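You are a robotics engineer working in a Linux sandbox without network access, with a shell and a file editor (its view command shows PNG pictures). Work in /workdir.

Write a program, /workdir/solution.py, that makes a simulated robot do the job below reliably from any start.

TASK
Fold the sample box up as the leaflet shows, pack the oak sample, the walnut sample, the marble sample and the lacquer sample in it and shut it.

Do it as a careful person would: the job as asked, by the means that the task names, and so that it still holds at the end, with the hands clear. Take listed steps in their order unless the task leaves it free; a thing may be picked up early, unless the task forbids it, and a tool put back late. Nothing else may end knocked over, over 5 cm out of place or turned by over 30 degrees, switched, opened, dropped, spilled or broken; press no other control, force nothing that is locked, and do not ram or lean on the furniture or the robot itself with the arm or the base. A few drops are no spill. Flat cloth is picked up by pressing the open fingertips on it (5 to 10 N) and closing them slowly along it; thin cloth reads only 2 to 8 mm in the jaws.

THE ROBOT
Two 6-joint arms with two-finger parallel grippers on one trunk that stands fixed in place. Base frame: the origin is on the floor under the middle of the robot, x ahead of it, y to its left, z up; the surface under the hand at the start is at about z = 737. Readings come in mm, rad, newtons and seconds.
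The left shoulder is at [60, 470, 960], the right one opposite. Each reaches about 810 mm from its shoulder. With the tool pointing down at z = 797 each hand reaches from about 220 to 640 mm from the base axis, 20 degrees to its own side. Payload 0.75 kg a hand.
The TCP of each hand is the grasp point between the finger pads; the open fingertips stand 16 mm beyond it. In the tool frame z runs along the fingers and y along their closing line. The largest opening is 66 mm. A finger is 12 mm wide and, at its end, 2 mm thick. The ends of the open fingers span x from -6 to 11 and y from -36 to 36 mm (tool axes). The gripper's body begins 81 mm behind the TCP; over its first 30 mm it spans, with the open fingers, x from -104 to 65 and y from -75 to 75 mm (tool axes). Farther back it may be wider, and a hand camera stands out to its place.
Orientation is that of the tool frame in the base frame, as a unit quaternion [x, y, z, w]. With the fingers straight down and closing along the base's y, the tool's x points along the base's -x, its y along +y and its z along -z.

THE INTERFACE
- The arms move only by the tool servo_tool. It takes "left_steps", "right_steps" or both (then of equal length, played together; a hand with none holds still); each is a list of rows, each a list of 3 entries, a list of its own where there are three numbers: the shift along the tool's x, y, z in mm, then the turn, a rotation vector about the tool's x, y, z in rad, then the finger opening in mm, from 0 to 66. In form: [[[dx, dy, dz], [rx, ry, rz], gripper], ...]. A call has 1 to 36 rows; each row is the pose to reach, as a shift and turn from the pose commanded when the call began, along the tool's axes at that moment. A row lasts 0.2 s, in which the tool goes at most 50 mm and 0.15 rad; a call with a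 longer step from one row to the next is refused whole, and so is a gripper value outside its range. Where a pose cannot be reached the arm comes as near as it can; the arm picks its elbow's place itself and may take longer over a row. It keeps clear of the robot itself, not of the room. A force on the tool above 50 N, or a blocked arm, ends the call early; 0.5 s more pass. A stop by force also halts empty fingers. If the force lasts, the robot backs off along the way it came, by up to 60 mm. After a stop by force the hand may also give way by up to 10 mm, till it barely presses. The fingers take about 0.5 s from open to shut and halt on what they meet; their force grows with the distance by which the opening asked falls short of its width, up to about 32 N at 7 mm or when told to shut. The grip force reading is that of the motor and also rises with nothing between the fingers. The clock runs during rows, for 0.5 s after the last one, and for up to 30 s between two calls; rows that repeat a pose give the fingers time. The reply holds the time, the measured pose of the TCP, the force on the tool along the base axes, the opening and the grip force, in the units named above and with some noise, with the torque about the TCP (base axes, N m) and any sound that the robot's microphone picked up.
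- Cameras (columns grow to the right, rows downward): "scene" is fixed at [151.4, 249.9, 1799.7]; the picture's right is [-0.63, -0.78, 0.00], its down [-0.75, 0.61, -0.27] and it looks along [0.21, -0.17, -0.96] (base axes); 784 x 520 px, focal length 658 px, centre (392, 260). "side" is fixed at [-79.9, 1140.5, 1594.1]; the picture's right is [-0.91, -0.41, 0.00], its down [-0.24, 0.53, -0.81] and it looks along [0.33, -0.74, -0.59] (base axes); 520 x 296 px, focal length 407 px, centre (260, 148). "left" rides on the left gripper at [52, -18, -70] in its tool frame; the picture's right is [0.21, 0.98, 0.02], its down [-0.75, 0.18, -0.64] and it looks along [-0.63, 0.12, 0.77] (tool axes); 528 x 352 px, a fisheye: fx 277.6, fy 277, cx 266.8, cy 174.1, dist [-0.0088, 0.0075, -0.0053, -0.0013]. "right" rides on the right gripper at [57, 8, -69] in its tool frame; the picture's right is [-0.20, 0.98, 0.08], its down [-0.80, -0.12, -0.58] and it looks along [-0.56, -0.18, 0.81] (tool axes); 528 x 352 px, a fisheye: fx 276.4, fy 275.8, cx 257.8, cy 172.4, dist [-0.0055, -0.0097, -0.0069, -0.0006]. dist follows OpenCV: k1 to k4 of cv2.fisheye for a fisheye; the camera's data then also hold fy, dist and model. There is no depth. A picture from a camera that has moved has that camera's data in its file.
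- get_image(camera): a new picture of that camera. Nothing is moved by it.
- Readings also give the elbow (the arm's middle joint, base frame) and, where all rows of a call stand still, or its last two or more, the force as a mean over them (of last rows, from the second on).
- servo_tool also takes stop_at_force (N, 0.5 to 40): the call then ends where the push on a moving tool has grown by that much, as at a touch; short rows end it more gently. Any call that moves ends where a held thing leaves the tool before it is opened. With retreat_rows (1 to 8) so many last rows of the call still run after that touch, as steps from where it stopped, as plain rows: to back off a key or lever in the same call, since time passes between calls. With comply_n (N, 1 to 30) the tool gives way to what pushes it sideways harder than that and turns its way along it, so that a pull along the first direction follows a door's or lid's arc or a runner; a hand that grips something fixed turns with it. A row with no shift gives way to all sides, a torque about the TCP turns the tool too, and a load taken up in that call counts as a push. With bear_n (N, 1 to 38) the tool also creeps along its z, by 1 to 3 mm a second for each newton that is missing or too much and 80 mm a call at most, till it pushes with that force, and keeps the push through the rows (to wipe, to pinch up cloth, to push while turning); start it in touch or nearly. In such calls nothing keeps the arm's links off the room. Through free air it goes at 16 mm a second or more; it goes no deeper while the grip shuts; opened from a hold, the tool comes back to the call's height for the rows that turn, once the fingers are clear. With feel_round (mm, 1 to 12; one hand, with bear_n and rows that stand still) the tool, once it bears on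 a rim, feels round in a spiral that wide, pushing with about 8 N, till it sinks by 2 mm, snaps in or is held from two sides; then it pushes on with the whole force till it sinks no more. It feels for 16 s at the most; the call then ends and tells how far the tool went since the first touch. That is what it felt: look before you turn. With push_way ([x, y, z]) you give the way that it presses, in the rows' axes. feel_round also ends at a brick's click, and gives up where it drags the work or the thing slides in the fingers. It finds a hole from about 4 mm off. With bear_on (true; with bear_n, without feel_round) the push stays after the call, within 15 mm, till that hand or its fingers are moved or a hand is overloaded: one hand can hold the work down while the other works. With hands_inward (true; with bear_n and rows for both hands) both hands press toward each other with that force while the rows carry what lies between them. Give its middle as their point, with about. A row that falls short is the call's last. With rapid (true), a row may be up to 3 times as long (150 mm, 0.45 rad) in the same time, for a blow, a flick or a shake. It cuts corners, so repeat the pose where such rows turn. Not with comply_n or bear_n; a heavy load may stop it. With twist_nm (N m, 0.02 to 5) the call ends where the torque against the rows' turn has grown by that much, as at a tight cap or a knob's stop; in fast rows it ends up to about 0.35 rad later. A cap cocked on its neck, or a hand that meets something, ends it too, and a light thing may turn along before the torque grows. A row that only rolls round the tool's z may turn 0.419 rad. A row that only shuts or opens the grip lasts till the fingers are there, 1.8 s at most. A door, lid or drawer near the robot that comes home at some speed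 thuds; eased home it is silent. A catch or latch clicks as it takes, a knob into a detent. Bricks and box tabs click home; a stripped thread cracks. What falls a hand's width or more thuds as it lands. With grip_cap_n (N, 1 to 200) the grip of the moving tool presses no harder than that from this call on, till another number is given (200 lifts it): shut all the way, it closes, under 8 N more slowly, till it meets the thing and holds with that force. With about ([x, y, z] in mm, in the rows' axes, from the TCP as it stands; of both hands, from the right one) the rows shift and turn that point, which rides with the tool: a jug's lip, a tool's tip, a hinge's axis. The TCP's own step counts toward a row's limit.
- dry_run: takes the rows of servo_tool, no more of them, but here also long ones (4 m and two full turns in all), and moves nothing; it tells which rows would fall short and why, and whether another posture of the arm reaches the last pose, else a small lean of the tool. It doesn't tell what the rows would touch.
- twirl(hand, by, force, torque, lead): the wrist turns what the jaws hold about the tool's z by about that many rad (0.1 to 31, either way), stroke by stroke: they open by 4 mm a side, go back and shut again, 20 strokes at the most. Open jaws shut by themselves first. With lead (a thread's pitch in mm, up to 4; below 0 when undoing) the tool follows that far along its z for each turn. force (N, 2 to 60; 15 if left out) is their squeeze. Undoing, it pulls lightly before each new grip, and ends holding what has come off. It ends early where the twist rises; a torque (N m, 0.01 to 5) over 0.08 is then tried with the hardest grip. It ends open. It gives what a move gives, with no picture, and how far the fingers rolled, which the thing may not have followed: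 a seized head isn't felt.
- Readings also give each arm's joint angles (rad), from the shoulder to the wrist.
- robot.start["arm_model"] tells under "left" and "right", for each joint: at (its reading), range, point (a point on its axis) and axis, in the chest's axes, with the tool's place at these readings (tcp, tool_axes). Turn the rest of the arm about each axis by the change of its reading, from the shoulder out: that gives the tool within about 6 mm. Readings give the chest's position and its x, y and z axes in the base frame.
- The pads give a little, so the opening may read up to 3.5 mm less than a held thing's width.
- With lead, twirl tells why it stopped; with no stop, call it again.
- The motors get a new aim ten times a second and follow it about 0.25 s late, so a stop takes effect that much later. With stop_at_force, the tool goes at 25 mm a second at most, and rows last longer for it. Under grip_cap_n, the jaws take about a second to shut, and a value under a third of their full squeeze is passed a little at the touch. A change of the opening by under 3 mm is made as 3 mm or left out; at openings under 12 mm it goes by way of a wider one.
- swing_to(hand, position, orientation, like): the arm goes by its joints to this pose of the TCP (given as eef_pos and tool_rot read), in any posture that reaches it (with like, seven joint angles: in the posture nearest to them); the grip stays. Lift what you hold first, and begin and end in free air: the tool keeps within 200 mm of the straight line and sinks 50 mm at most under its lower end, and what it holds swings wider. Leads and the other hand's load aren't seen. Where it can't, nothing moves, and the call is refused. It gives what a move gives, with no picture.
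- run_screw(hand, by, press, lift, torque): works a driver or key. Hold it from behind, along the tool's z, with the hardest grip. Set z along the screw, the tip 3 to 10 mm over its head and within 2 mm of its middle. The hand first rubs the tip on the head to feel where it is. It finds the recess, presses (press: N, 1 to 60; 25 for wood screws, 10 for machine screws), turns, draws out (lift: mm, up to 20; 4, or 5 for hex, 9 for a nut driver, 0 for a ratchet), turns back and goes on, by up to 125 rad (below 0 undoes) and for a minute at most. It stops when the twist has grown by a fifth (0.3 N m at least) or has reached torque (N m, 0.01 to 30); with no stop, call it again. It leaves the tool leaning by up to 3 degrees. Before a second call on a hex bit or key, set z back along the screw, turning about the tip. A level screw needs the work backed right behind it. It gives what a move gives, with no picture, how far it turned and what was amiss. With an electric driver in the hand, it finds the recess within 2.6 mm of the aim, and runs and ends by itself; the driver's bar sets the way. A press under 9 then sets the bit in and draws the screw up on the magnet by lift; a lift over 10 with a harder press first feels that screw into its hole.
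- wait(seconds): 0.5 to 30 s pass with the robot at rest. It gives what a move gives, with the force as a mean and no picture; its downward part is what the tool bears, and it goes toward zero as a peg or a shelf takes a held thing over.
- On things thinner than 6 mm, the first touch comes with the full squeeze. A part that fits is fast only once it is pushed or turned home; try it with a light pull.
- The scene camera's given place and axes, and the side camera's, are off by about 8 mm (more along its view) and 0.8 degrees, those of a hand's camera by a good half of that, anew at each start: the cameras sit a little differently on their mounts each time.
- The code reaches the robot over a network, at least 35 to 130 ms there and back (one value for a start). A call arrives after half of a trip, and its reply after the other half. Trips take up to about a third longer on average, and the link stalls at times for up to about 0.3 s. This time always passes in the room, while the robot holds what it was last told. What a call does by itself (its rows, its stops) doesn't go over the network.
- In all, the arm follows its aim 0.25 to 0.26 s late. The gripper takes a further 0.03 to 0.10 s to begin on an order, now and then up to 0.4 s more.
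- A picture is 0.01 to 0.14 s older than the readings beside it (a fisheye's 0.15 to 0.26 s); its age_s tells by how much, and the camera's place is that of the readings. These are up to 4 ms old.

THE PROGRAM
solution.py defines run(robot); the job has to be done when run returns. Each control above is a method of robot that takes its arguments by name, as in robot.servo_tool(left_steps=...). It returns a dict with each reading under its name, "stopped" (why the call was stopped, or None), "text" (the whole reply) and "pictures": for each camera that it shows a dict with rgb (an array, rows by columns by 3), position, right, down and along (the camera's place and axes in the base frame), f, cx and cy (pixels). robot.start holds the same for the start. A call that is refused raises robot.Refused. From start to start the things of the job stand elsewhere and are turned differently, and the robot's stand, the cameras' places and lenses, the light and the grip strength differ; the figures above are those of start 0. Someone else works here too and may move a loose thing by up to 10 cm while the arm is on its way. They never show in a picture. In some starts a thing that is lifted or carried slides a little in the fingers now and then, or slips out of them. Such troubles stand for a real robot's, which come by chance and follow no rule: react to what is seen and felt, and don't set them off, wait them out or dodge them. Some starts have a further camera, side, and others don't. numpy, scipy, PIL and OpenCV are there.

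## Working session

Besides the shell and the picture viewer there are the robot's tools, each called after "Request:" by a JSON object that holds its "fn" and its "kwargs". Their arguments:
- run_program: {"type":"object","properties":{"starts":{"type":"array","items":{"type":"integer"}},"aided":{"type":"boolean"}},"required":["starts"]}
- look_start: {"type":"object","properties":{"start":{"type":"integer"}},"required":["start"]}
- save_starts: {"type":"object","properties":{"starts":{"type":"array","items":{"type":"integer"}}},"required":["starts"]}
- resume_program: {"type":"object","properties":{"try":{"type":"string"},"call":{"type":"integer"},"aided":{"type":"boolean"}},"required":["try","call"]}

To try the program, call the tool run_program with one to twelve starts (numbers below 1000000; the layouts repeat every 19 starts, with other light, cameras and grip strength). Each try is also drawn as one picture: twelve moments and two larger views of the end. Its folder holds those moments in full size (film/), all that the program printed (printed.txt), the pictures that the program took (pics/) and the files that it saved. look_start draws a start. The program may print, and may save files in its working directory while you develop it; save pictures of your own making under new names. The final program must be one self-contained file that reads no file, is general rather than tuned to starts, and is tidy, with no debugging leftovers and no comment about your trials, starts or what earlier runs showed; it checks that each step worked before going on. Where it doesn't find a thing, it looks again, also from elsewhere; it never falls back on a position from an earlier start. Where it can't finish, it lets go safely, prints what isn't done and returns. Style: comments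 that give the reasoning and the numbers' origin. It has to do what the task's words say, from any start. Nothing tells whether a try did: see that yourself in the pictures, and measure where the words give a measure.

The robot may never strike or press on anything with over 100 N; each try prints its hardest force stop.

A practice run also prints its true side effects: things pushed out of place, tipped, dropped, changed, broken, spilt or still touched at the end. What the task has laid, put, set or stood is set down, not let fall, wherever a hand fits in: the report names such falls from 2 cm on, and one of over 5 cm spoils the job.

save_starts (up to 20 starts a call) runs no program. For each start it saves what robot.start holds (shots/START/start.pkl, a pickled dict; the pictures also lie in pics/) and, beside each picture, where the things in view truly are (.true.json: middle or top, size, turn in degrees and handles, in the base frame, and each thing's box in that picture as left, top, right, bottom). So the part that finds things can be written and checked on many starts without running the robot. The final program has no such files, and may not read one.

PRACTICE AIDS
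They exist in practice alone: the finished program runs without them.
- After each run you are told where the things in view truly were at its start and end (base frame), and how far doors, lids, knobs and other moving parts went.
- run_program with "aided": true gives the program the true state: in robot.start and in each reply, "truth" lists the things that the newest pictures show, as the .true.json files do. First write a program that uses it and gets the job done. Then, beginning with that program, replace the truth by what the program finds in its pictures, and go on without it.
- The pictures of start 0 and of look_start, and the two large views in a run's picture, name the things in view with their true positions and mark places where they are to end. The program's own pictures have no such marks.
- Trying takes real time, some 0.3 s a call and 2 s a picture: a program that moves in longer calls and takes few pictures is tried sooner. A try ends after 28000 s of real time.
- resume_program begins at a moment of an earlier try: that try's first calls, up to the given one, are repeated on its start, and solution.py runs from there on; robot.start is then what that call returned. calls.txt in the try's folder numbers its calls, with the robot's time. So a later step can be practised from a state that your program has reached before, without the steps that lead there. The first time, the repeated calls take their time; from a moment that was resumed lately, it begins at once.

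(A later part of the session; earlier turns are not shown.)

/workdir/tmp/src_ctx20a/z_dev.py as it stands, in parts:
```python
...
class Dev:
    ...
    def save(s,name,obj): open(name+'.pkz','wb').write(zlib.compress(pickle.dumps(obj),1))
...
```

```bash
cd /workdir && sed -n 150,540p src/a_core.py
```

```text
SAG = vec(0, -0.0028, -0.0018, -0.0135, -0.0026, 0)
DEAD_BAND = vec(0.0027, 0.0095, 0.0072, 0.0018, 0.0033, 0.004)
DEAD_BAND_PER_LOAD = vec(0, 0.00125, 0, 0, 0, 0)
# Balls that cover the hand, measured in pictures of it: tool x, tool y (a finger's
# from its pad), height above the fingertips, radius.
FINGER_BALLS = [(0, 2, 5, 6), (0, 5, 20, 12), (0, 10, 45, 19), (0, 12, 75, 26)]
BODY_BALLS = ([(0, y, 107, 27) for y in (-54, -20, 20, 54)]
              + [(0, 0, height, 40) for height in (145, 185, 216)]
              + [(58, 0, 97, 25), (-55, 0, 135, 33), (-80, 0, 135, 33)])


class Arm:
    """Kinematics of one arm, and what has to be commanded to get it somewhere.

    `q` are true joint angles: the readings plus the calibrated `offset`.
    """

    def __init__(self, name, reply):
        self.name = name
        self.side = 1 if name == "left" else -1
        self.signs = vec(-self.side, 1, 1, -self.side, 1, -self.side)
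        self.shoulder = vec(60, 470 * self.side, reply["chest position"][2])
        # Calibration: joint offsets, shift of the shoulder, error of the camera mount.
        self.offset, self.shift, self.mount = np.zeros(6), np.zeros(3), np.zeros(6)
        self.drift = np.zeros(3)  # from where the hand is to where the robot takes it to be
        self.push = np.zeros(3)  # force that the fingertips are to exert
        self.read(reply)
        self.start_over(min(self.width, OPEN))

    def read(self, reply):
        # The position is read more finely than the joints, so it refines them.
        q = np.delete(reply[self.name + "_joint angles"], 2)
        R = self.forward(q)[1]
        tip = reply[self.name + "_eef_pos"] + R[:, 2] * TCP_TO_TIP + self.shift
        self.reading = self.inverse(tip, R, q)
        self.width, self.force = reply[self.name + "_width"], norm(reply[self.name + "_force"])

    @property
    def q(self):
        return self.reading + self.offset

    @property
    def pose(self):
        return Pose(*self.forward(self.q), self.width)

    def stopped(self):
        """After a stop the robot commands the place where the arm is, sag included."""
        self.command = self.reading + self.lead(self.q, 0)
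        self.command_known = False

    def start_over(self, width):
        """Take the place where the arm is as its goal."""
        self.stopped()
        self.goal_q, self.goal = self.q, opened(self.pose, width)
        self.heading, self.trim = np.zeros(6), np.zeros(6)

    def chain(self, q):
        """Shoulder, elbow, wrist, the tool's axes and the six joint axes."""
        a = q * self.signs
        waist = about(2, a[0])
        fore = waist @ about(1, a[1] + a[2] - np.pi / 2)
        rolled = fore @ about(0, a[3])
        R = (rolled @ about(1, a[4]) @ about(0, a[5]))[:, ::-1] * [-1, 1, 1]
        shoulder = self.shoulder + self.shift
        elbow = shoulder + waist @ about(1, a[1] + KINK)[:, 2] * UPPER_ARM
        axes = vec(waist[:, 2], waist[:, 1], waist[:, 1], fore[:, 0], rolled[:, 1], R[:, 2])
        return shoulder, elbow, elbow + fore[:, 0] * FOREARM, R, axes * self.signs[:, None]

    def forward(self, q):
        wrist, R = self.chain(q)[2:4]
        return wrist + R[:, 2] * WRIST_TO_TIP, R

    def inverse(self, p, R, near):
        """Joint angles for a pose: of the two wrist postures, the one nearer `near`."""
        wrist = p - R[:, 2] * WRIST_TO_TIP - self.shoulder - self.shift
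        a, b = UPPER_ARM, FOREARM
        span = np.clip(norm(wrist), 20, a + b - 1e-3)
        upper = (np.arctan2(norm(wrist[:2]), wrist[2])
                 - np.arccos((a * a + span * span - b * b) / (2 * a * span)))
        bend = np.pi - np.arccos((a * a + b * b - span * span) / (2 * a * b))
        waist = np.arctan2(wrist[1], wrist[0])
        fore = about(2, waist) @ about(1, upper + bend - np.pi / 2)
        M = fore.T @ (R * [-1, 1, 1])[:, ::-1]
        postures = []
        for k in (1, -1):
            q = self.signs * vec(waist, upper - KINK, bend + KINK,
                                 np.arctan2(k * M[1, 0], -k * M[2, 0]),
                                 k * np.arccos(np.clip(M[0, 0], -1, 1)),
                                 np.arctan2(k * M[0, 1], k * M[0, 2]))
            postures.append(near + (q - near + np.pi) % (2 * np.pi) - np.pi)
        return min(postures, key=lambda q: abs(q - near).sum())

    def posture(self, pose):
        """Joint angles for a pose, with the forearm not rolled much past a quarter turn."""
        q = self.inverse(pose.p, pose.R, vec(0.8, 0.8, 1, 0, 0.3, 0))
        other = q * [1, 1, 1, 1, -1, 1] - np.sign(q) * [0, 0, 0, np.pi, 0, np.pi]
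        return min(q, other, key=lambda q: abs(q[3]) + 0.66 * (q[4] < 0))

    def lead(self, q, heading):
        """How far the command must lie ahead of q, for joints going by `heading`."""
        shoulder, elbow, wrist, R, axes = self.chain(q)
        pivots = vec(shoulder, shoulder, elbow, wrist, wrist, wrist)
        load = np.zeros(6)
        for mass, middle, carriers in ((0.8, 0.3 * shoulder + 0.7 * elbow, 2),
                                       (0.85, 0.3 * elbow + 0.7 * wrist, 3),
                                       (0.9, wrist + R[:, 2] * 90, 5)):
            lever = middle - pivots
            torque = (axes[:, 1] * lever[:, 0] - axes[:, 0] * lever[:, 1]) * mass * 9.81e-3
            load[:carriers] += torque[:carriers]
        return load * SAG + heading * (DEAD_BAND + abs(load) * DEAD_BAND_PER_LOAD)

    def jacobian(self, q):
        """How the fingertips move with each joint, in m/rad."""
        shoulder, elbow, wrist, R, axes = self.chain(q)
        return np.cross(axes, wrist + R[:, 2] * WRIST_TO_TIP
                        - vec(shoulder, shoulder, elbow, wrist, wrist, wrist)) / 1000

    def command_for(self, q):
        """The command that brings the joints to q while the tips exert `push`."""
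        give = self.jacobian(q) @ self.push / STIFFNESS
        return q - self.offset + self.lead(q, self.heading) + self.trim + give

    def digs_in(self, q, motion):
        """Whether tips that are held back from a level motion press down about as hard as they push."""
        J = self.jacobian(q)
        force = np.linalg.solve(J.T / STIFFNESS @ J, motion)
        return -force[2] > 0.95 * force @ motion / norm(motion)

    def tcp(self, command):
        """The TCP's pose for a command, as the robot itself reckons it."""
        p, R = self.forward(command)
        return p - self.shift - R[:, 2] * TCP_TO_TIP, R

    def steps(self, rows):
        """Joint commands with openings as servo_tool's argument."""
        p0, R0 = self.tcp(self.command)
        poses = [(*self.tcp(command), float(np.clip(width, 0, OPEN))) for command, width in rows]
        return {self.name + "_steps": [[(R0.T @ (p - p0)).tolist(), to_rotvec(R0.T @ R).tolist(), width]
                                       for p, R, width in poses]}

    def balls(self, q, width):
        """Rows of x, y, z, radius that cover the hand and the forearm."""
        _, elbow, wrist, R, _ = self.chain(q)
        hand = vec(*[(x, k * (width / 2 + y), height, radius)
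                     for x, y, height, radius in FINGER_BALLS for k in (1, -1)], *BODY_BALLS)
        hand[:, 2] = WRIST_TO_TIP - hand[:, 2]
        hand[:, :3] = wrist + hand[:, :3] @ R.T
        forearm = np.full((6, 4), 55.0)
        forearm[:, :3] = wrist + np.outer(np.arange(1, 7) / 6, elbow - wrist)
        return np.vstack([hand, forearm])

    def drawn_in(self, pose):
        """The pose, drawn toward the shoulder if the wrist would be out of reach."""
        wrist = pose.p - pose.R[:, 2] * WRIST_TO_TIP - self.shoulder
        reach = np.sqrt(592 ** 2 - wrist[2] ** 2) - 0.15 * max(wrist[2], 0)
        return shifted(pose, -wrist * [1, 1, 0] * max(0, 1 - reach / norm(wrist[:2])))


def gap(balls, others):
    """The least distance between two sets of balls."""
    if not len(balls) or not len(others):
        return np.inf
    return (cdist(balls[:, :3], others[:, :3]) - balls[:, 3:] - others[:, 3]).min()


# ---------------------------------------------------------------- moving both arms

# The platform that carries the arms overhangs the table: front edge, underside, top.
PLATFORM_X, PLATFORM_LOW, PLATFORM_HIGH = 192.0, 773.0, 833.0
TABLE_Z = 737.0  # as told, to within 10 mm; the calibration finds the true height
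NO_BALLS = np.zeros((0, 4))

# A checked way for one arm. `margin` is the room to spare, in mm or their like.
Way = namedtuple("Way", "arm make option poses q balls margin cost")


class Rig:
    """Plans and sends the motions of the two arms."""

    def __init__(self, robot):
        self.robot = robot
        self.left, self.right = self.arms = [Arm(name, robot.start) for name in ("left", "right")]
        self.obstacles = NO_BALLS  # the leaflet's stand
        self.table_z = TABLE_Z
        self.clicks = 0

    def other(self, arm):
        return self.right if arm is self.left else self.left

    def call(self, control, **arguments):
        try:
            reply = getattr(self.robot, control)(**arguments)
        except self.robot.Refused as refusal:
            raise Setback(f"{control} was refused: {refusal}") from None
        if control not in ("get_image", "dry_run"):
            for arm in self.arms:
                arm.read(reply)
        self.clicks += reply["text"].count("click")
        DEV.reply(control, reply)  # DEV
        return reply

    def wait(self, seconds):
        self.call("wait", seconds=seconds)

    def move(self, arm, poses, step=25, turn=0.1, dwell=0, touching=False, **options):
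        """Go through the poses in straight lines, then stay for `dwell` rows.

        In free air, what the arm falls short by is trimmed off its next commands.
        """
        poses = between(arm.goal, poses, step, turn)
        free = not (touching or arm.push.any())
        q, moved_from, rows = arm.goal_q, (arm.q if free else arm.goal_q.copy()), []
        for pose in poses + poses[-1:] * dwell:
            q = arm.inverse(pose.p, pose.R, q)
            if (np.any(q - arm.offset < JOINT_LOW + 0.02) or np.any(q - arm.offset > JOINT_HIGH - 0.02)
                    or norm(arm.forward(q)[0] - pose.p) > 1):
                raise OutOfReach(f"the {arm.name} arm does not reach {pose.p.round()}")
            moving = abs(q - moved_from) > 0.0015
            arm.heading[moving] = np.sign(q - moved_from)[moving]
            moved_from[moving] = q[moving]
            rows.append((arm.command_for(q), pose.width))
        arm.goal_q, arm.goal = q, poses[-1]
        before = arm.q
        self.send(arm, rows, 42 if free else 12, options)
        DEV.moved(arm, free)  # DEV
        if free:
            # A joint that has stayed stuck beyond its goal tells nothing.
            tells = (abs(arm.q - before) > 0.002) | ((q - arm.q) * arm.heading > 0)
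            arm.trim += 0.6 * tells * np.clip(q - arm.q, -0.01, 0.01)

    def send(self, arm, rows, longest, options):
        """Send joint commands as servo rows, each within the limits for a row."""
        while rows:
            split, last = [], arm.command
            for command, width in rows:
                (p0, R0), (p1, R1) = arm.tcp(last), arm.tcp(command)
                count = int(np.ceil(max(norm(p1 - p0) / longest, norm(to_rotvec(R0.T @ R1)) / 0.135,
                                        abs(command - last).max() / 0.16, 1) - 1e-3))
                split += [(last + (command - last) * k / count, width) for k in range(1, count + 1)]
                last = command
            reply = self.call("servo_tool", **arm.steps(split[:36]), **options)
            (arm.command, width), rows = split[:36][-1], split[36:]
            other = self.other(arm)
            if "held thing left" in reply["text"]:
                # Card that slides in the jaws ends a call too; callers check the opening.
                # A stop resets both hands' commands, so the other has to take up its push anew.
                arm.stopped()
                other.stopped()
                if other.push.any():
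                    self.move(other, [other.goal])
                row = re.search(r"in row (\d+)", reply["text"])
                rows = split[(int(row.group(1)) if row else len(split[:36])) - 1:]
            elif reply["stopped"] or "out of reach" in reply["text"]:
                arm.start_over(width)
                other.stopped()
                raise Setback(f"the {arm.name} arm was stopped: {reply['stopped'] or 'out of reach'}")

    def settle(self, arm):
        """In free air, close in on the goal until it is met to about a millimetre."""
        for _ in range(3):
            if norm(arm.pose.p - arm.goal.p) > 1.2:
                self.move(arm, [arm.goal])
        if norm(arm.pose.p - arm.goal.p) > 6:
            arm.trim[:] = 0
            raise Setback(f"something is in the {arm.name} hand's way")

    def insist(self, arm, along=None):
        """Against springy card the arm gives by about 2 mm a newton: push to make that up.

        With `along`, only what is missing in that direction counts.
        """
        for _ in range(2):
            short = arm.goal.p - arm.pose.p
            if along is not None:
                short = along * (along @ short)
            if norm(short) > 1.2:
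                arm.push = arm.push + np.clip(0.7 * short, -4, 4)
                self.move(arm, [arm.goal])

    def bear_down(self, arm, force):
        """Press hard, going by the force reading, since that stops a call at 50 N."""
        for _ in range(4):
            arm.push = arm.push - UP * np.clip(0.8 * (force - arm.force), -5, 18)
            self.move(arm, [arm.goal])

    def pin_command(self, arm):
        """Rows count from the last command, which only swing_to sets outright."""
        if not arm.command_known:
            arm.trim[:] = 0
            command = arm.command_for(arm.goal_q)
            p, R = arm.tcp(command)
            try:
                self.call("swing_to", hand=arm.name, position=p.tolist(),
                          orientation=Rotation.from_matrix(R).as_quat().tolist(),
                          like=np.insert(command, 2, 0).tolist())
            except Setback:
                return  # refused this near the other arm, so the estimate has to do for one more move
            arm.command, arm.command_known = command, True

    def room(self, balls):
        """Distance of balls from the platform, the obstacles and, fingers excepted, the table.

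        The large balls keep farther from the table: the gripper's motor has corners.
        """
        x, _, z, radius = balls.T
        beyond = np.maximum([x - PLATFORM_X, np.maximum(z - PLATFORM_HIGH, PLATFORM_LOW - z)], 0)
        return min((np.hypot(*beyond) - radius).min(), gap(balls, self.obstacles),
                   (z - radius - 14 * (radius > 30))[radius > 20].min() - self.table_z)

    def ways(self, arm, make, options, cost=lambda *option: 0, avoid=NO_BALLS):
        """The options for which the arm can go through the poses `make(*option)`."""
        found = []
        for option in options:
            poses = make(*option)
            q = first = arm.posture(poses[0])
            margin, balls = np.inf, []
            for pose in poses:
                last, q = q, arm.inverse(pose.p, pose.R, q)
                # Keep off the joints' ends, the stretched elbow and the straight wrist.
                margin = min(margin, 200 * (min(*(q - JOINT_LOW), *(JOINT_HIGH - q)) - 0.05),
                             200 * (q[2] - 0.4), 200 * (q[4] * np.sign(first[4]) - 0.15),
                             40 * (1.2 - abs(q[3] - last[3])))
                if margin < 0:
                    break
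                balls.append(arm.balls(q, pose.width))
            else:
                balls = np.vstack(balls)
                # The balls are up to 10 mm larger than what they cover.
                margin = min(margin, self.room(balls) + 10, gap(balls, avoid) + 3)
                if margin > 0:
                    found.append(Way(arm, make, option, poses, first, balls, margin, cost(*option)))
        return found

    def apart(self, arm, balls, others):
        """The gap between an arm and the other: the true one, or that which the robot reckons."""
        return min(gap(balls, others), gap(balls, others + np.r_[self.other(arm).drift - arm.drift, -4]))

    def clearance(self, way):
        """The way's margin, with the other arm where it now is."""
        other = self.other(way.arm)
        return min(way.margin, self.apart(way.arm, way.balls, other.balls(other.q, other.width)) + 10)

    @staticmethod
    def merit(way, margin):
        """Room counts up to 25 mm; beyond, what is cheap and needs little turning wins."""
        return min(margin, 25) - way.cost - 0.5 * abs(way.q - way.arm.goal_q)[3:].sum()

    def best(self, ways, purpose):
        if not ways:
            raise OutOfReach(f"no hand reaches to {purpose}")
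        way = max(ways, key=lambda way: self.merit(way, self.clearance(way)))
        DEV.log("plan", purpose, way.arm.name, way.option, round(way.margin), round(self.clearance(way)))  # DEV
        return way

    def travel(self, arm, pose, near, avoid):
        """Go to a pose by the joints, as directly as the things to `avoid` allow."""
        self.pin_command(arm)
        other = self.other(arm)
        end = arm.inverse(pose.p, pose.R, near)
        lowest = min(arm.goal.p[2], pose.p[2])

        def raised(pose, q, rise, aside):
            pose = arm.drawn_in(shifted(pose, vec(0, aside * arm.side, rise)))
            return np.clip(arm.inverse(pose.p, pose.R, q), JOINT_LOW + 0.1, JOINT_HIGH - 0.1)

        routes = []
        for rise, aside in ((0, 0), (50, 0), (120, 0), (50, 100), (150, 150)):
            knots = [arm.goal_q, end]
            if rise:
                knots[1:1] = [raised(arm.goal, arm.goal_q, rise, aside), raised(pose, end, rise, aside)]
            route = np.vstack([np.linspace(a, b, int(abs(b - a).max() / 0.09) + 2)[1:]
                               for a, b in zip(knots, knots[1:])])
            poses = [Pose(*arm.forward(q), pose.width) for q in route]
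            # The fingers take up to five rows to shut.
            balls = np.vstack([arm.balls(q, max(pose.width, arm.width * (row < 5))) for row, q in enumerate(route)])
            dip = lowest - min(step.p[2] for step in poses)
            apart = self.apart(arm, balls, other.balls(other.q, other.width))
            rooms = np.minimum([apart, self.room(balls), gap(balls, avoid), 25 - dip], 15)
            if apart < 35:  # the robot has its own idea of the arms' shape
                rows = [(arm.command_for(q), pose.width) for q in route[::len(route) // 36 + 1]]
                rooms[0] -= 100 * ("short" in self.call("dry_run", **arm.steps(rows))["text"])
            routes.append((rooms.sum() - 0.02 * rise, rooms.min(), poses))
            if rooms.min() > 11:
                break
        _, room, poses = max(routes, key=lambda route: route[0])
        if room < 5: DEV.log("tight travel", arm.name, [round(r[0]) - 45 for r in routes])  # DEV
        if room < -15:
            raise Setback(f"the {arm.name} arm finds no free way")
        self.move(arm, poses, step=40, turn=0.13, dwell=1)
```

```bash
cd /workdir && sed -n 1,3p runs/158_start5040/calls.txt | cut -c1-200; grep -n "^ *6\(0[5-9]\|1[0-3]\)\b" runs/158_start5040/calls.txt | cut -c1-260; grep -h "out of reach, appr" runs/1[0-9][0-9]_*/log.txt | cut -c1-190 | head -30; grep -h "SETBACK" runs/1[2-5][0-9]_*/log.txt | sed 's/.*SETBACK//' | sed 's/[0-9][0-9.]*/N/g' | cut -c1-90 | sort | uniq -c | sort -rn | head -50
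```

```text
1 0.8 s swing_to
2 3.4 s servo_tool
3 4.2 s swing_to
605:605 1277.8 s servo_tool
606:606 1278.6 s swing_to
607:607 1278.7 s dry_run
608:608 1278.8 s dry_run
609:609 1279.0 s dry_run
610:610 1279.0 s dry_run
611:611 1285.9 s servo_tool
612:612 1286.7 s swing_to
613:613 1286.8 s dry_run
#213 !! servo_tool left hand out of reach, approached as far as the arm can: row 12 (row 12: the arm would meet the other arm; short by 13.0 mm and 0.105 rad)
#503 !! servo_tool left hand out of reach, approached as far as the arm can: row 21 (row 21: the arm would meet the other arm; short by 15.0 mm and 0.035 rad)
#560 !! servo_tool left hand out of reach, approached as far as the arm can: row 10 (row 10: the arm would meet the other arm; short by 7.0 mm and 0.017 rad)
#561 !! servo_tool left hand out of reach, approached as far as the arm can: row 1 (row 1: the arm would meet the other arm; short by 8.0 mm and 0.017 rad)
#517 !! servo_tool left hand out of reach, approached as far as the arm can: row 10 (row 10: the arm would meet the other arm; short by 14.0 mm and 0.017 rad)
#518 !! servo_tool left hand out of reach, approached as far as the arm can: row 1 (row 1: the arm would meet the other arm; short by 8.0 mm and 0.017 rad)
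#593 !! servo_tool left hand out of reach, approached as far as the arm can: row 11 (row 11: the arm would meet the other arm; short by 8.0 mm and 0.0 rad)
#594 !! servo_tool left hand out of reach, approached as far as the arm can: row 1 (row 1: the arm would meet the other arm; short by 8.0 mm and 0.017 rad)
#595 !! servo_tool right hand out of reach, approached as far as the arm can: row 1 (row 1: the arm would meet the other arm; short by 10.0 mm and 0.017 rad)
#596 !! servo_tool left hand out of reach, approached as far as the arm can: row 1 (row 1: the arm would meet the other arm; short by 8.0 mm and 0.017 rad)
#695 !! servo_tool left hand out of reach, approached as far as the arm can: row 8 (row 8: the arm would meet the other arm; short by 13.0 mm and 0.017 rad)
#696 !! servo_tool left hand out of reach, approached as far as the arm can: row 1 (row 1: the arm would meet the other arm; short by 8.0 mm and 0.017 rad)
#670 !! servo_tool left hand out of reach, approached as far as the arm can: row 8 (row 8: the arm would meet the other arm; short by 7.0 mm and 0.017 rad)
#671 !! servo_tool left hand out of reach, approached as far as the arm can: row 1 (row 1: the arm would meet the other arm; short by 7.0 mm and 0.0 rad)
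#672 !! servo_tool right hand out of reach, approached as far as the arm can: row 1 (row 1: the arm would meet the other arm; short by 8.0 mm and 0.017 rad)
#673 !! servo_tool left hand out of reach, approached as far as the arm can: row 1 (row 1: the arm would meet the other arm; short by 7.0 mm and 0.017 rad)
#944 !! servo_tool left hand out of reach, approached as far as the arm can: row 9 (row 9: the arm would meet the other arm; short by 8.0 mm and 0.017 rad)
#945 !! servo_tool left hand out of reach, approached as far as the arm can: row 1 (row 1: the arm would meet the other arm; short by 8.0 mm and 0.017 rad)
#946 !! servo_tool right hand out of reach, approached as far as the arm can: row 1 (row 1: the arm would meet the other arm; short by 9.0 mm and 0.017 rad)
#550 !! servo_tool left hand out of reach, approached as far as the arm can: row 9 (row 9: the arm would meet the other arm; short by 4.0 mm and 0.0 rad)
#551 !! servo_tool left hand out of reach, approached as far as the arm can: row 1 (row 1: the arm would meet the other arm; short by 8.0 mm and 0.017 rad)
#552 !! servo_tool right hand out of reach, approached as far as the arm can: row 1 (row 1: the arm would meet the other arm; short by 6.0 mm and 0.017 rad)
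#553 !! servo_tool left hand out of reach, approached as far as the arm can: row 1 (row 1: the arm would meet the other arm; short by 8.0 mm and 0.017 rad)
#660 !! servo_tool left hand out of reach, approached as far as the arm can: row 9 (row 9: the arm would meet the other arm; short by 5.0 mm and 0.0 rad)
#661 !! servo_tool left hand out of reach, approached as far as the arm can: row 1 (row 1: the arm would meet the other arm; short by 8.0 mm and 0.017 rad)
#662 !! servo_tool right hand out of reach, approached as far as the arm can: row 1 (row 1: the arm would meet the other arm; short by 8.0 mm and 0.017 rad)
#629 !! servo_tool left hand out of reach, approached as far as the arm can: row 22 (row 22: the arm would meet the other arm; short by 12.0 mm and 0.035 rad)
#687 !! servo_tool left hand out of reach, approached as far as the arm can: row 19 (row 19: the arm would meet the other arm; short by 3.0 mm and 0.0 rad)
#890 !! servo_tool left hand out of reach, approached as far as the arm can: row 22 (row 22: the arm would meet the other arm; short by 28.0 mm and 0.07 rad)
#1056 !! servo_tool left hand out of reach, approached as far as the arm can: row 19 (row 19: the arm would meet the other arm; short by 16.0 mm and 0.052 rad)
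     50  the left side did not come up
     32  no hand can carry the oak sample
     31  the right side did not come up
     16  the front wall's tabs did not click home
     12  no hand reaches to push the oak sample
     12  no hand can carry the marble sample
     11  no hand can carry the walnut sample
     10  the box was not recognised
      9  the left side did not come up N
      9  the left arm was stopped: stopped in row N (left hand): the force on the tool passed its 
      9  the blank does not get to its place
      7  the right side did not come up N
      6  the walnut sample has moved
      6  the inner wall did not come up
      5  the oak sample has moved
      5  the lacquer sample has moved
      5  no hand reaches to fold the front wall
      4  the oak sample slipped out of the fingers
      4  the marble sample has moved
      3  the right arm was stopped: stopped in row N (left hand): the force on the tool passed its
      3  the oak sample was not gripped
      3  the left arm does not reach [N N N]
      2  the right side did not come up -N
      2  the right arm was stopped: stopped in row N (right hand): the force on the tool passed it
      2  the left arm was stopped: out of reach
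      2  the left arm does not reach [N  N N]
      2  something is in the right hand's way
      2  something is in the left hand's way
      1  the right arm was stopped: out of reach
      1  the right arm finds no free way
      1  the marble sample was not recognised from close by
      1  the marble sample slipped out of the fingers
      1  the marble sample does not lie in its place in the box
      1  the lid is not flush
      1  the left arm does not reach [ N  N N]
      1  the lacquer sample was not gripped
      1  no hand reaches to take the oak sample
      1  no hand reaches to take the marble sample
      1  no hand reaches to take the lacquer sample
      1  no hand reaches to lift the right side
      1  a finger came down on the oak sample
      1  a finger came down on the marble sample
      1  a finger came down on the lacquer sample
```

```bash
cd /workdir && sed -n '/===== 9/,$p' runs/125_start62/log.txt | grep -v "tipped\|curl\|plan \|head pan\|held thing\|dry_run" | cut -c1-150 | head -70; python3 - <<'E'
from PIL import Image, ImageDraw
import glob,os
names='742_right 744_right 757_right 759_right 786_left 788_left 789_scene 811_right 814_right 827_right 829_right 872_right'.split()
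W=Image.new('RGB',(528*4,352*3))
for i,n in enumerate(names):
    im=Image.open(f'/workdir/runs/157_start5002/pics/{n}.png').convert('RGB')
    if 'scene' in n: im=im.crop((130,230,430,430))
    im=im.resize((528,352),Image.LANCZOS); ImageDraw.Draw(im).text((5,5),n,fill=(255,0,0))
    W.paste(im,(528*(i%4),352*(i//4)))
W.save('/workdir/tmp/s5002c.png')
E
```

```text
#545 ===== 9 fold and lock the front wall t=1135
#553   drop 7.2 lag -4,-3,0 push 0,0,-21 w64.0 F33 err -1,0,1,0 
#567   look 0.98 [406.  -6.] 8 err -1,2,1,0 WT=2 IW=13
#568 held fold the front wall (48, -10, -1) 28 ((0, 40, 2), 0, 0, -1, 66.0) 22 28 False
#578   look 0.95 [406.  -6.] 8 err -1,2,1,0 
#584   up lag 2,-1,3 push 0,0,0 w61.9 F11 err -3,2,1,-1 FW=78 WT=16 IW=42 LFE=87
#608   pinch lag -1,0,-3 push 0,0,-3 w8.0 F14 err 1,5,1,-1 tilt2 WT=57
#618   thumb (20, 26, 1) lag -1,1,1 push 0,0,0 w0.0 F4 err 1,3,1,-1 tilt1 IW=121
#622   thumb lag -2,2,-2 push 0,0,-39 w0.0 F39 err 0,3,1,-1 WT=59
#623 !! servo_tool heard: click, click
#623   rock 14 L20 lag -1,6,-1 push 0,0,-10 w12.2 F15 err 1,3,1,-1 WT=79 IW=101
#624   thumb lag 1,19,-30 push 0,0,-39 w0.0 F21 err 1,3,1,-1 
#625 !! servo_tool heard: click, click
#625   rock 18 L20 lag -2,6,-3 push 0,0,-10 w15.0 F10 err 1,3,1,0 WT=83 IW=98
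#626   thumb lag 2,20,-32 push 0,0,-39 w0.0 F21 err 2,3,1,0 
#634 !! servo_tool left hand out of reach, approached as far as the arm can: row 1 (row 1: the arm would meet the other arm; short by 12.0 mm and 0.0 
#634 SETBACK the left arm was stopped: out of reach
#641 !! servo_tool left hand out of reach, approached as far as the arm can: row 1 (row 1: the arm would meet the other arm; short by 15.0 mm and 0.01
#657   look 0.94 [386. -11.] 9 err -1,2,1,0 WT=81(est 3) IW=98(est 9)
#658 held fold the front wall (35, 0, -1) 32 ((0, 40, 2), 0, 15, 1, 66.0) 16 26 False
#668   look 0.81 [388. -13.] 9 err 0,1,1,0 WT=81(est 3) IW=98(est 9)
#672   up lag -1,0,1 push 0,0,0 w61.9 F10 err 0,2,1,0 
#692   pinch lag 0,-1,-3 push 0,0,-3 w8.4 F15 err 0,4,1,0 
#700   thumb (20, 34, 1) lag 2,-2,2 push 0,0,0 w0.0 F11 err -1,1,1,0 
#704   thumb lag 2,-2,0 push 0,0,-47 w0.0 F38 err -1,1,1,0 
#705   rock 14 L33 lag 0,6,-1 push 0,0,-10 w12.6 F11 err -1,1,1,0 WT=94 IW=87 RS=90 LS=90
#706   thumb lag 1,-2,-2 push 0,0,-47 w0.0 F36 err -1,2,1,0 
#707   rock 18 L39 lag 0,5,-3 push 0,0,-10 w15.0 F13 err -2,2,1,1 
#708   thumb lag 1,-1,-2 push 0,0,-47 w0.0 F39 err -2,2,1,1 
#709   rock 18 L38 lag 0,5,-4 push 0,0,-10 w15.4 F12 err -2,2,1,2 
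#710   thumb lag 1,-1,-2 push 0,0,-47 w0.0 F39 err -2,2,1,2 
#711   rock 22 L40 lag -1,5,-5 push 0,0,-10 w17.8 F13 err -3,3,1,2 
#712   thumb lag 1,-1,-2 push 0,0,-47 w0.0 F39 err -3,3,1,2 
#713   rock 18 L40 lag -1,4,-5 push 0,0,-10 w15.7 F11 err -3,3,1,2 
#714   thumb lag 0,-1,-2 push 0,0,-47 w0.0 F39 err -3,3,1,2 
#721 tight travel left [-98, -1, -5, 0, 1]
#730   look 0.88 [389. -14.] 5 err -1,1,1,0 WT=92(est 12) IW=87(est 82)
#730 SETBACK the front wall's tabs did not click home
#739   look 0.92 [388. -13.] 5 err -1,2,1,0 WT=92(est 18) IW=87(est 76)
#740 held fold the front wall (35, 0, -1) 34 ((0, 40, 2), 0, 15, -1, 66.0) 16 26 False
#749   look 0.84 [390. -14.] 5 err 0,2,1,0 WT=92(est 18) IW=87(est 76) RFE=90(est 85)
#753   up lag -4,23,24 push 0,0,0 w59.1 F21 err 1,9,1,1 
#769   pinch lag -2,0,-4 push 0,0,-3 w0.0 F13 err 1,41,1,2 
#775   look 0.88 [395. -60.] 4 err 1,2,1,1 WT=93(est 26) IW=86(est 47) RS=90(est 93) RFE=90(est 85)
#775 SETBACK the front wall's tabs did not click home
#784   look 0.95 [393. -60.] 3 err -1,2,1,0 WT=93(est 19) IW=86(est 75) RFE=90(est 85)
#784 goal [400.  -19.  745.9] 8
#792   pushed by haul lag 1,1,0 push 0,0,0 w1.8 F8 err -11,-39,1,-5 
#798   look 0.92 [402. -17.] 8 err 1,3,1,0 WT=93(est 20) IW=86(est 75) RFE=90(est 85)
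#798 held fold the front wall (35, 0, -1) 26 ((0, 40, 2), 0, 15, -1, 66.0) 16 26 False
#806   look 0.90 [402. -20.] 8 err -1,1,1,0 WT=93(est 20) IW=86(est 75) RFE=90(est 85)
#809   up lag -2,24,25 push 0,0,0 w59.1 F23 err 0,7,1,2 
#825   pinch lag -1,1,-5 push 0,0,-3 w0.0 F2 err -1,44,1,3 
#831   look 0.93 [410. -66.] 5 err 0,2,1,1 WT=95(est 28) IW=85(est 45) RS=90(est 94) RFE=90(est 84)
#831 SETBACK the front wall's tabs did not click home
#840   look 0.93 [409. -66.] 5 err -1,2,1,1 WT=95(est 14) IW=85(est 80) RFE=90(est 84)
#840 goal [400. -19. 746.] 8
#847   pushed by haul lag -1,-1,1 push 0,0,0 w1.8 F12 err 5,-46,1,-2 
#853   look 0.90 [400. -19.] 8 err -1,2,1,1 WT=94(est 14) IW=86(est 80) RFE=90(est 84)
#854 held fold the front wall (35, 0, -1) 30 ((0, 40, 2), 0, 15, -1, 66.0) 16 26 False
#862   look 0.88 [401. -20.] 7 err 0,2,1,0 WT=94(est 14) IW=86(est 80) RFE=90(est 85) LFE=90(est 86)
#867   up lag -2,24,26 push 0,0,0 w59.8 F25 err 1,6,1,1 
#876 !! servo_tool stopped in row 1 (right hand): the force on the tool passed its limit at 50 N (the readings are from after the stop); the commanded
#876 SETBACK the right arm was stopped: stopped in row 1 (right hand): the force on the tool passed its limit at 50 N (the readings are from after the
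#889   look 0.93 [404. -40.] 6 err -1,2,1,0 WT=94(est 14) IW=85(est 80) RFE=90(est 84) LFE=90(est 86)
#890 held fold the front wall (35, 0, -1) 39 ((0, 40, 2), 0, 15, -1, 66.0) 16 26 False
#901   look 0.87 [405. -40.] 5 err 0,2,1,-1 WT=94(est 14) IW=85(est 80) RFE=90(est 85) LFE=90(est 86)
#905   up lag -2,24,24 push 0,0,0 w58.8 F20 err 0,7,1,1 
#921   pinch lag -1,-1,-5 push 0,0,-3 w0.0 F14 err -1,42,1,2 
#928   look 0.94 [409. -89.] 3 err -2,1,1,0 WT=95(est 26) IW=84(est 72) LFE=90(est 86)
```

View /workdir/tmp/s5002c.png

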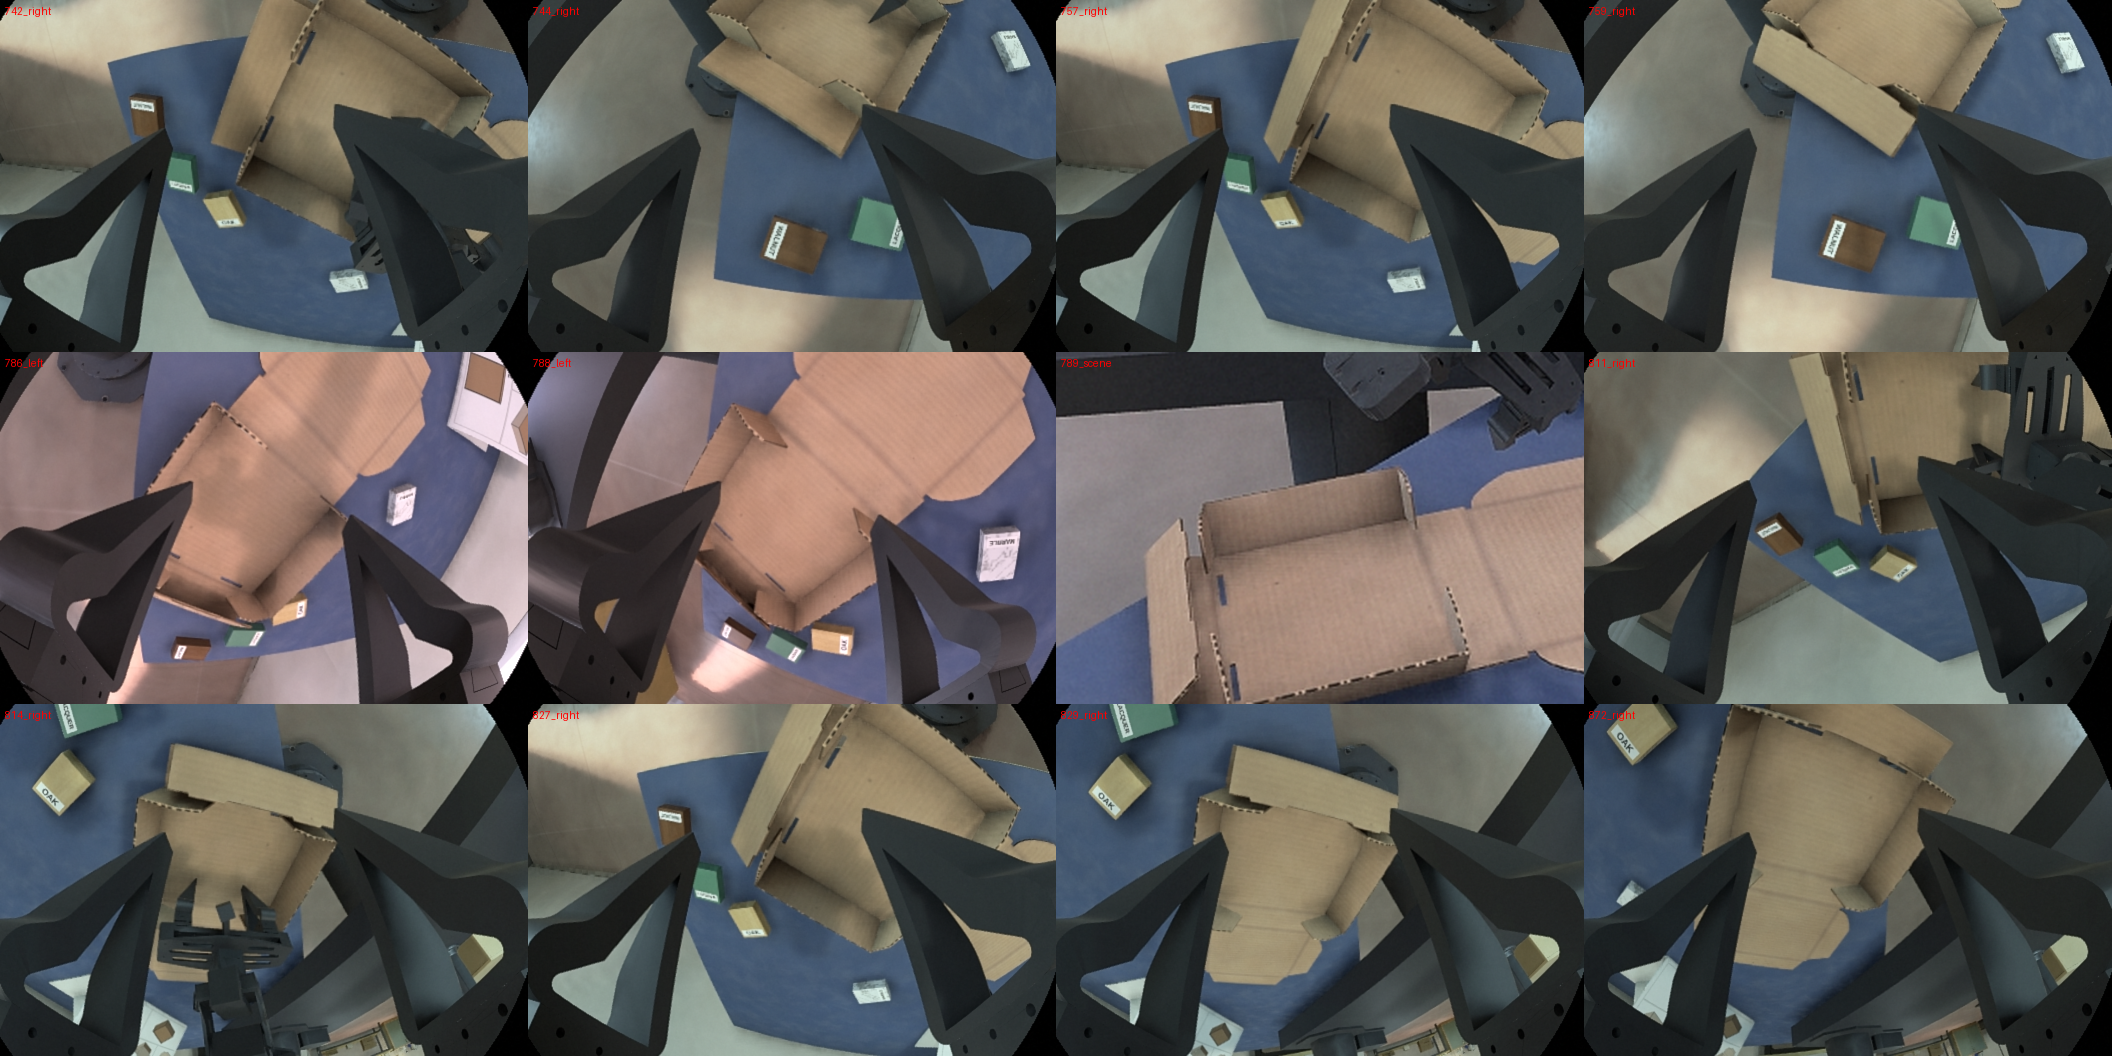

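```bash
cd /workdir && grep -n "^def track" -B 62 -A 62 src/b_vision.py
```

```text
420-    A cut edge shows its flutes, as fine stripes of light and dark.
421-    """
422-    rays = view.rays(np.dstack(np.meshgrid(*map(np.arange, view.light.shape[::-1]))))
423-    behind = view.p + rays * (table.z - view.p[2]) / np.minimum(rays[..., 2:], -0.01)
424-    view.over_table[:] = np.minimum(table.read(table.inside, behind), table.read(table.from_stand, behind)) > 5
425-    ripple = view.light - cv2.GaussianBlur(view.light, (0, 0), 1.5)
426-    ripple = np.sqrt(cv2.GaussianBlur(ripple ** 2, (0, 0), 1.2))
427-    grain = np.median(ripple[view.card > 0.9]) if (view.card > 0.9).any() else 1
428-    return (np.minimum(view.card, view.over_table),
429-            np.float32(np.clip((ripple - 1.5 * grain) / 0.03, 0, 1) * (view.hidden == 0) * (view.warmth > 0.4)))
430-
431-
432-# Creases in a row can stand in for each other, so they are searched together.
433-CHAINS = [("front wall", "inner wall"), ("back wall", "lid")]
434-
435-
436-def search_folds(views, maps, blank, panels, limits):
437-    """Set one or two creases to the angles that match the views best, from coarse to fine."""
438-    def folded(angles):
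439-        angles = dict(zip(panels, angles))
440-        if "inner wall" in angles:
441-            angles["wall top"] = angles["inner wall"] / 3
442-        return blank.folded(angles)
443-
444-    @lru_cache(None)
445-    def likeness(angles):
446-        if np.greater(angles, limits).any():
447-            return -np.inf
448-        rim = folded(angles).rim()[0]
449-        # Card does not go under the table; what cannot be seen is left as expected.
450-        total = -100 * max(blank.place[2] - rim[:, 2].min(), 0) - 0.2 * norm(np.subtract(angles, expected))
451-        for view, (card, cut) in zip(views, maps):
452-            uv = view.project(rim)
453-            total += card[filled(uv, card.shape) > 0].sum() + 15 * sample_at(cut, uv[None, RIM_CUT]).sum()
454-        return total
455-
456-    def climbed(angles):
457-        for step in np.repeat((6, 3, 1), 4):
458-            angles = max(product(*[(a, a - step, a + step) for a in angles]), key=likeness)
459-        return angles
460-
461-    expected = tuple(map(blank.angle.get, panels))
462-    coarse = product(range(0, 97, 12), range(0, 133, 12)) if panels[1:] else zip(range(-15, 133, 3))
463-    starts = [expected, *sorted(coarse, key=likeness)[-4:]]
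464-    blank.angle.update(folded(max(map(climbed, starts), key=likeness)).angle)
465-
466-
467-def refine(views, blank, unsure, searches):
468-    """Fit place and folds to the silhouette; returns the share of it that matches."""
469-    place, yaw, angles = blank.place.copy(), blank.yaw, dict(blank.angle)
470-    bent = [name for name in PANELS if angles[name]]
471-
472-    def apply(x):
473-        blank.place, blank.yaw = place + x[:3], yaw + x[3]
474-        blank.angle.update({name: angles[name] + change for name, change in zip(bent, x[4:])})
475-
476-    matched, due = fit([(view, blank) for view in views], apply,
477-                       vec(10, 10, 0.1, 3, *[8 if name in unsure else 1 for name in bent]), searches)
478-    DEV.match = matched, due  # DEV
479-    return matched / max(due, 80)
480-
481-
482:def track(views, blank, unsure, table):
483-    """Find the blank's place and the angles of creases; returns the share that matches.
484-
485-    `unsure` tells for the creases that may have changed how far they can be folded at most.
486-    """
487-    maps, expected = [cues(view, table) for view in views], dict(blank.angle)
488-    groups = [chain for chain in CHAINS if set(chain) & set(unsure)]
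489-    groups += [(name,) for name in PANELS if name in unsure and name not in sum(CHAINS, ("wall top",))]
490-    for searches in ((24, 12, 6), (12, 6)):
491-        refine(views, blank, unsure, searches)
492-        blank.angle.update(expected)
493-        for panels in groups:
494-            search_folds(views, maps, blank, panels, [unsure.get(name, expected[name] + 10) for name in panels])
495-        expected = dict(blank.angle)
496-    return refine(views, blank, unsure, (6, 3, 3))
```

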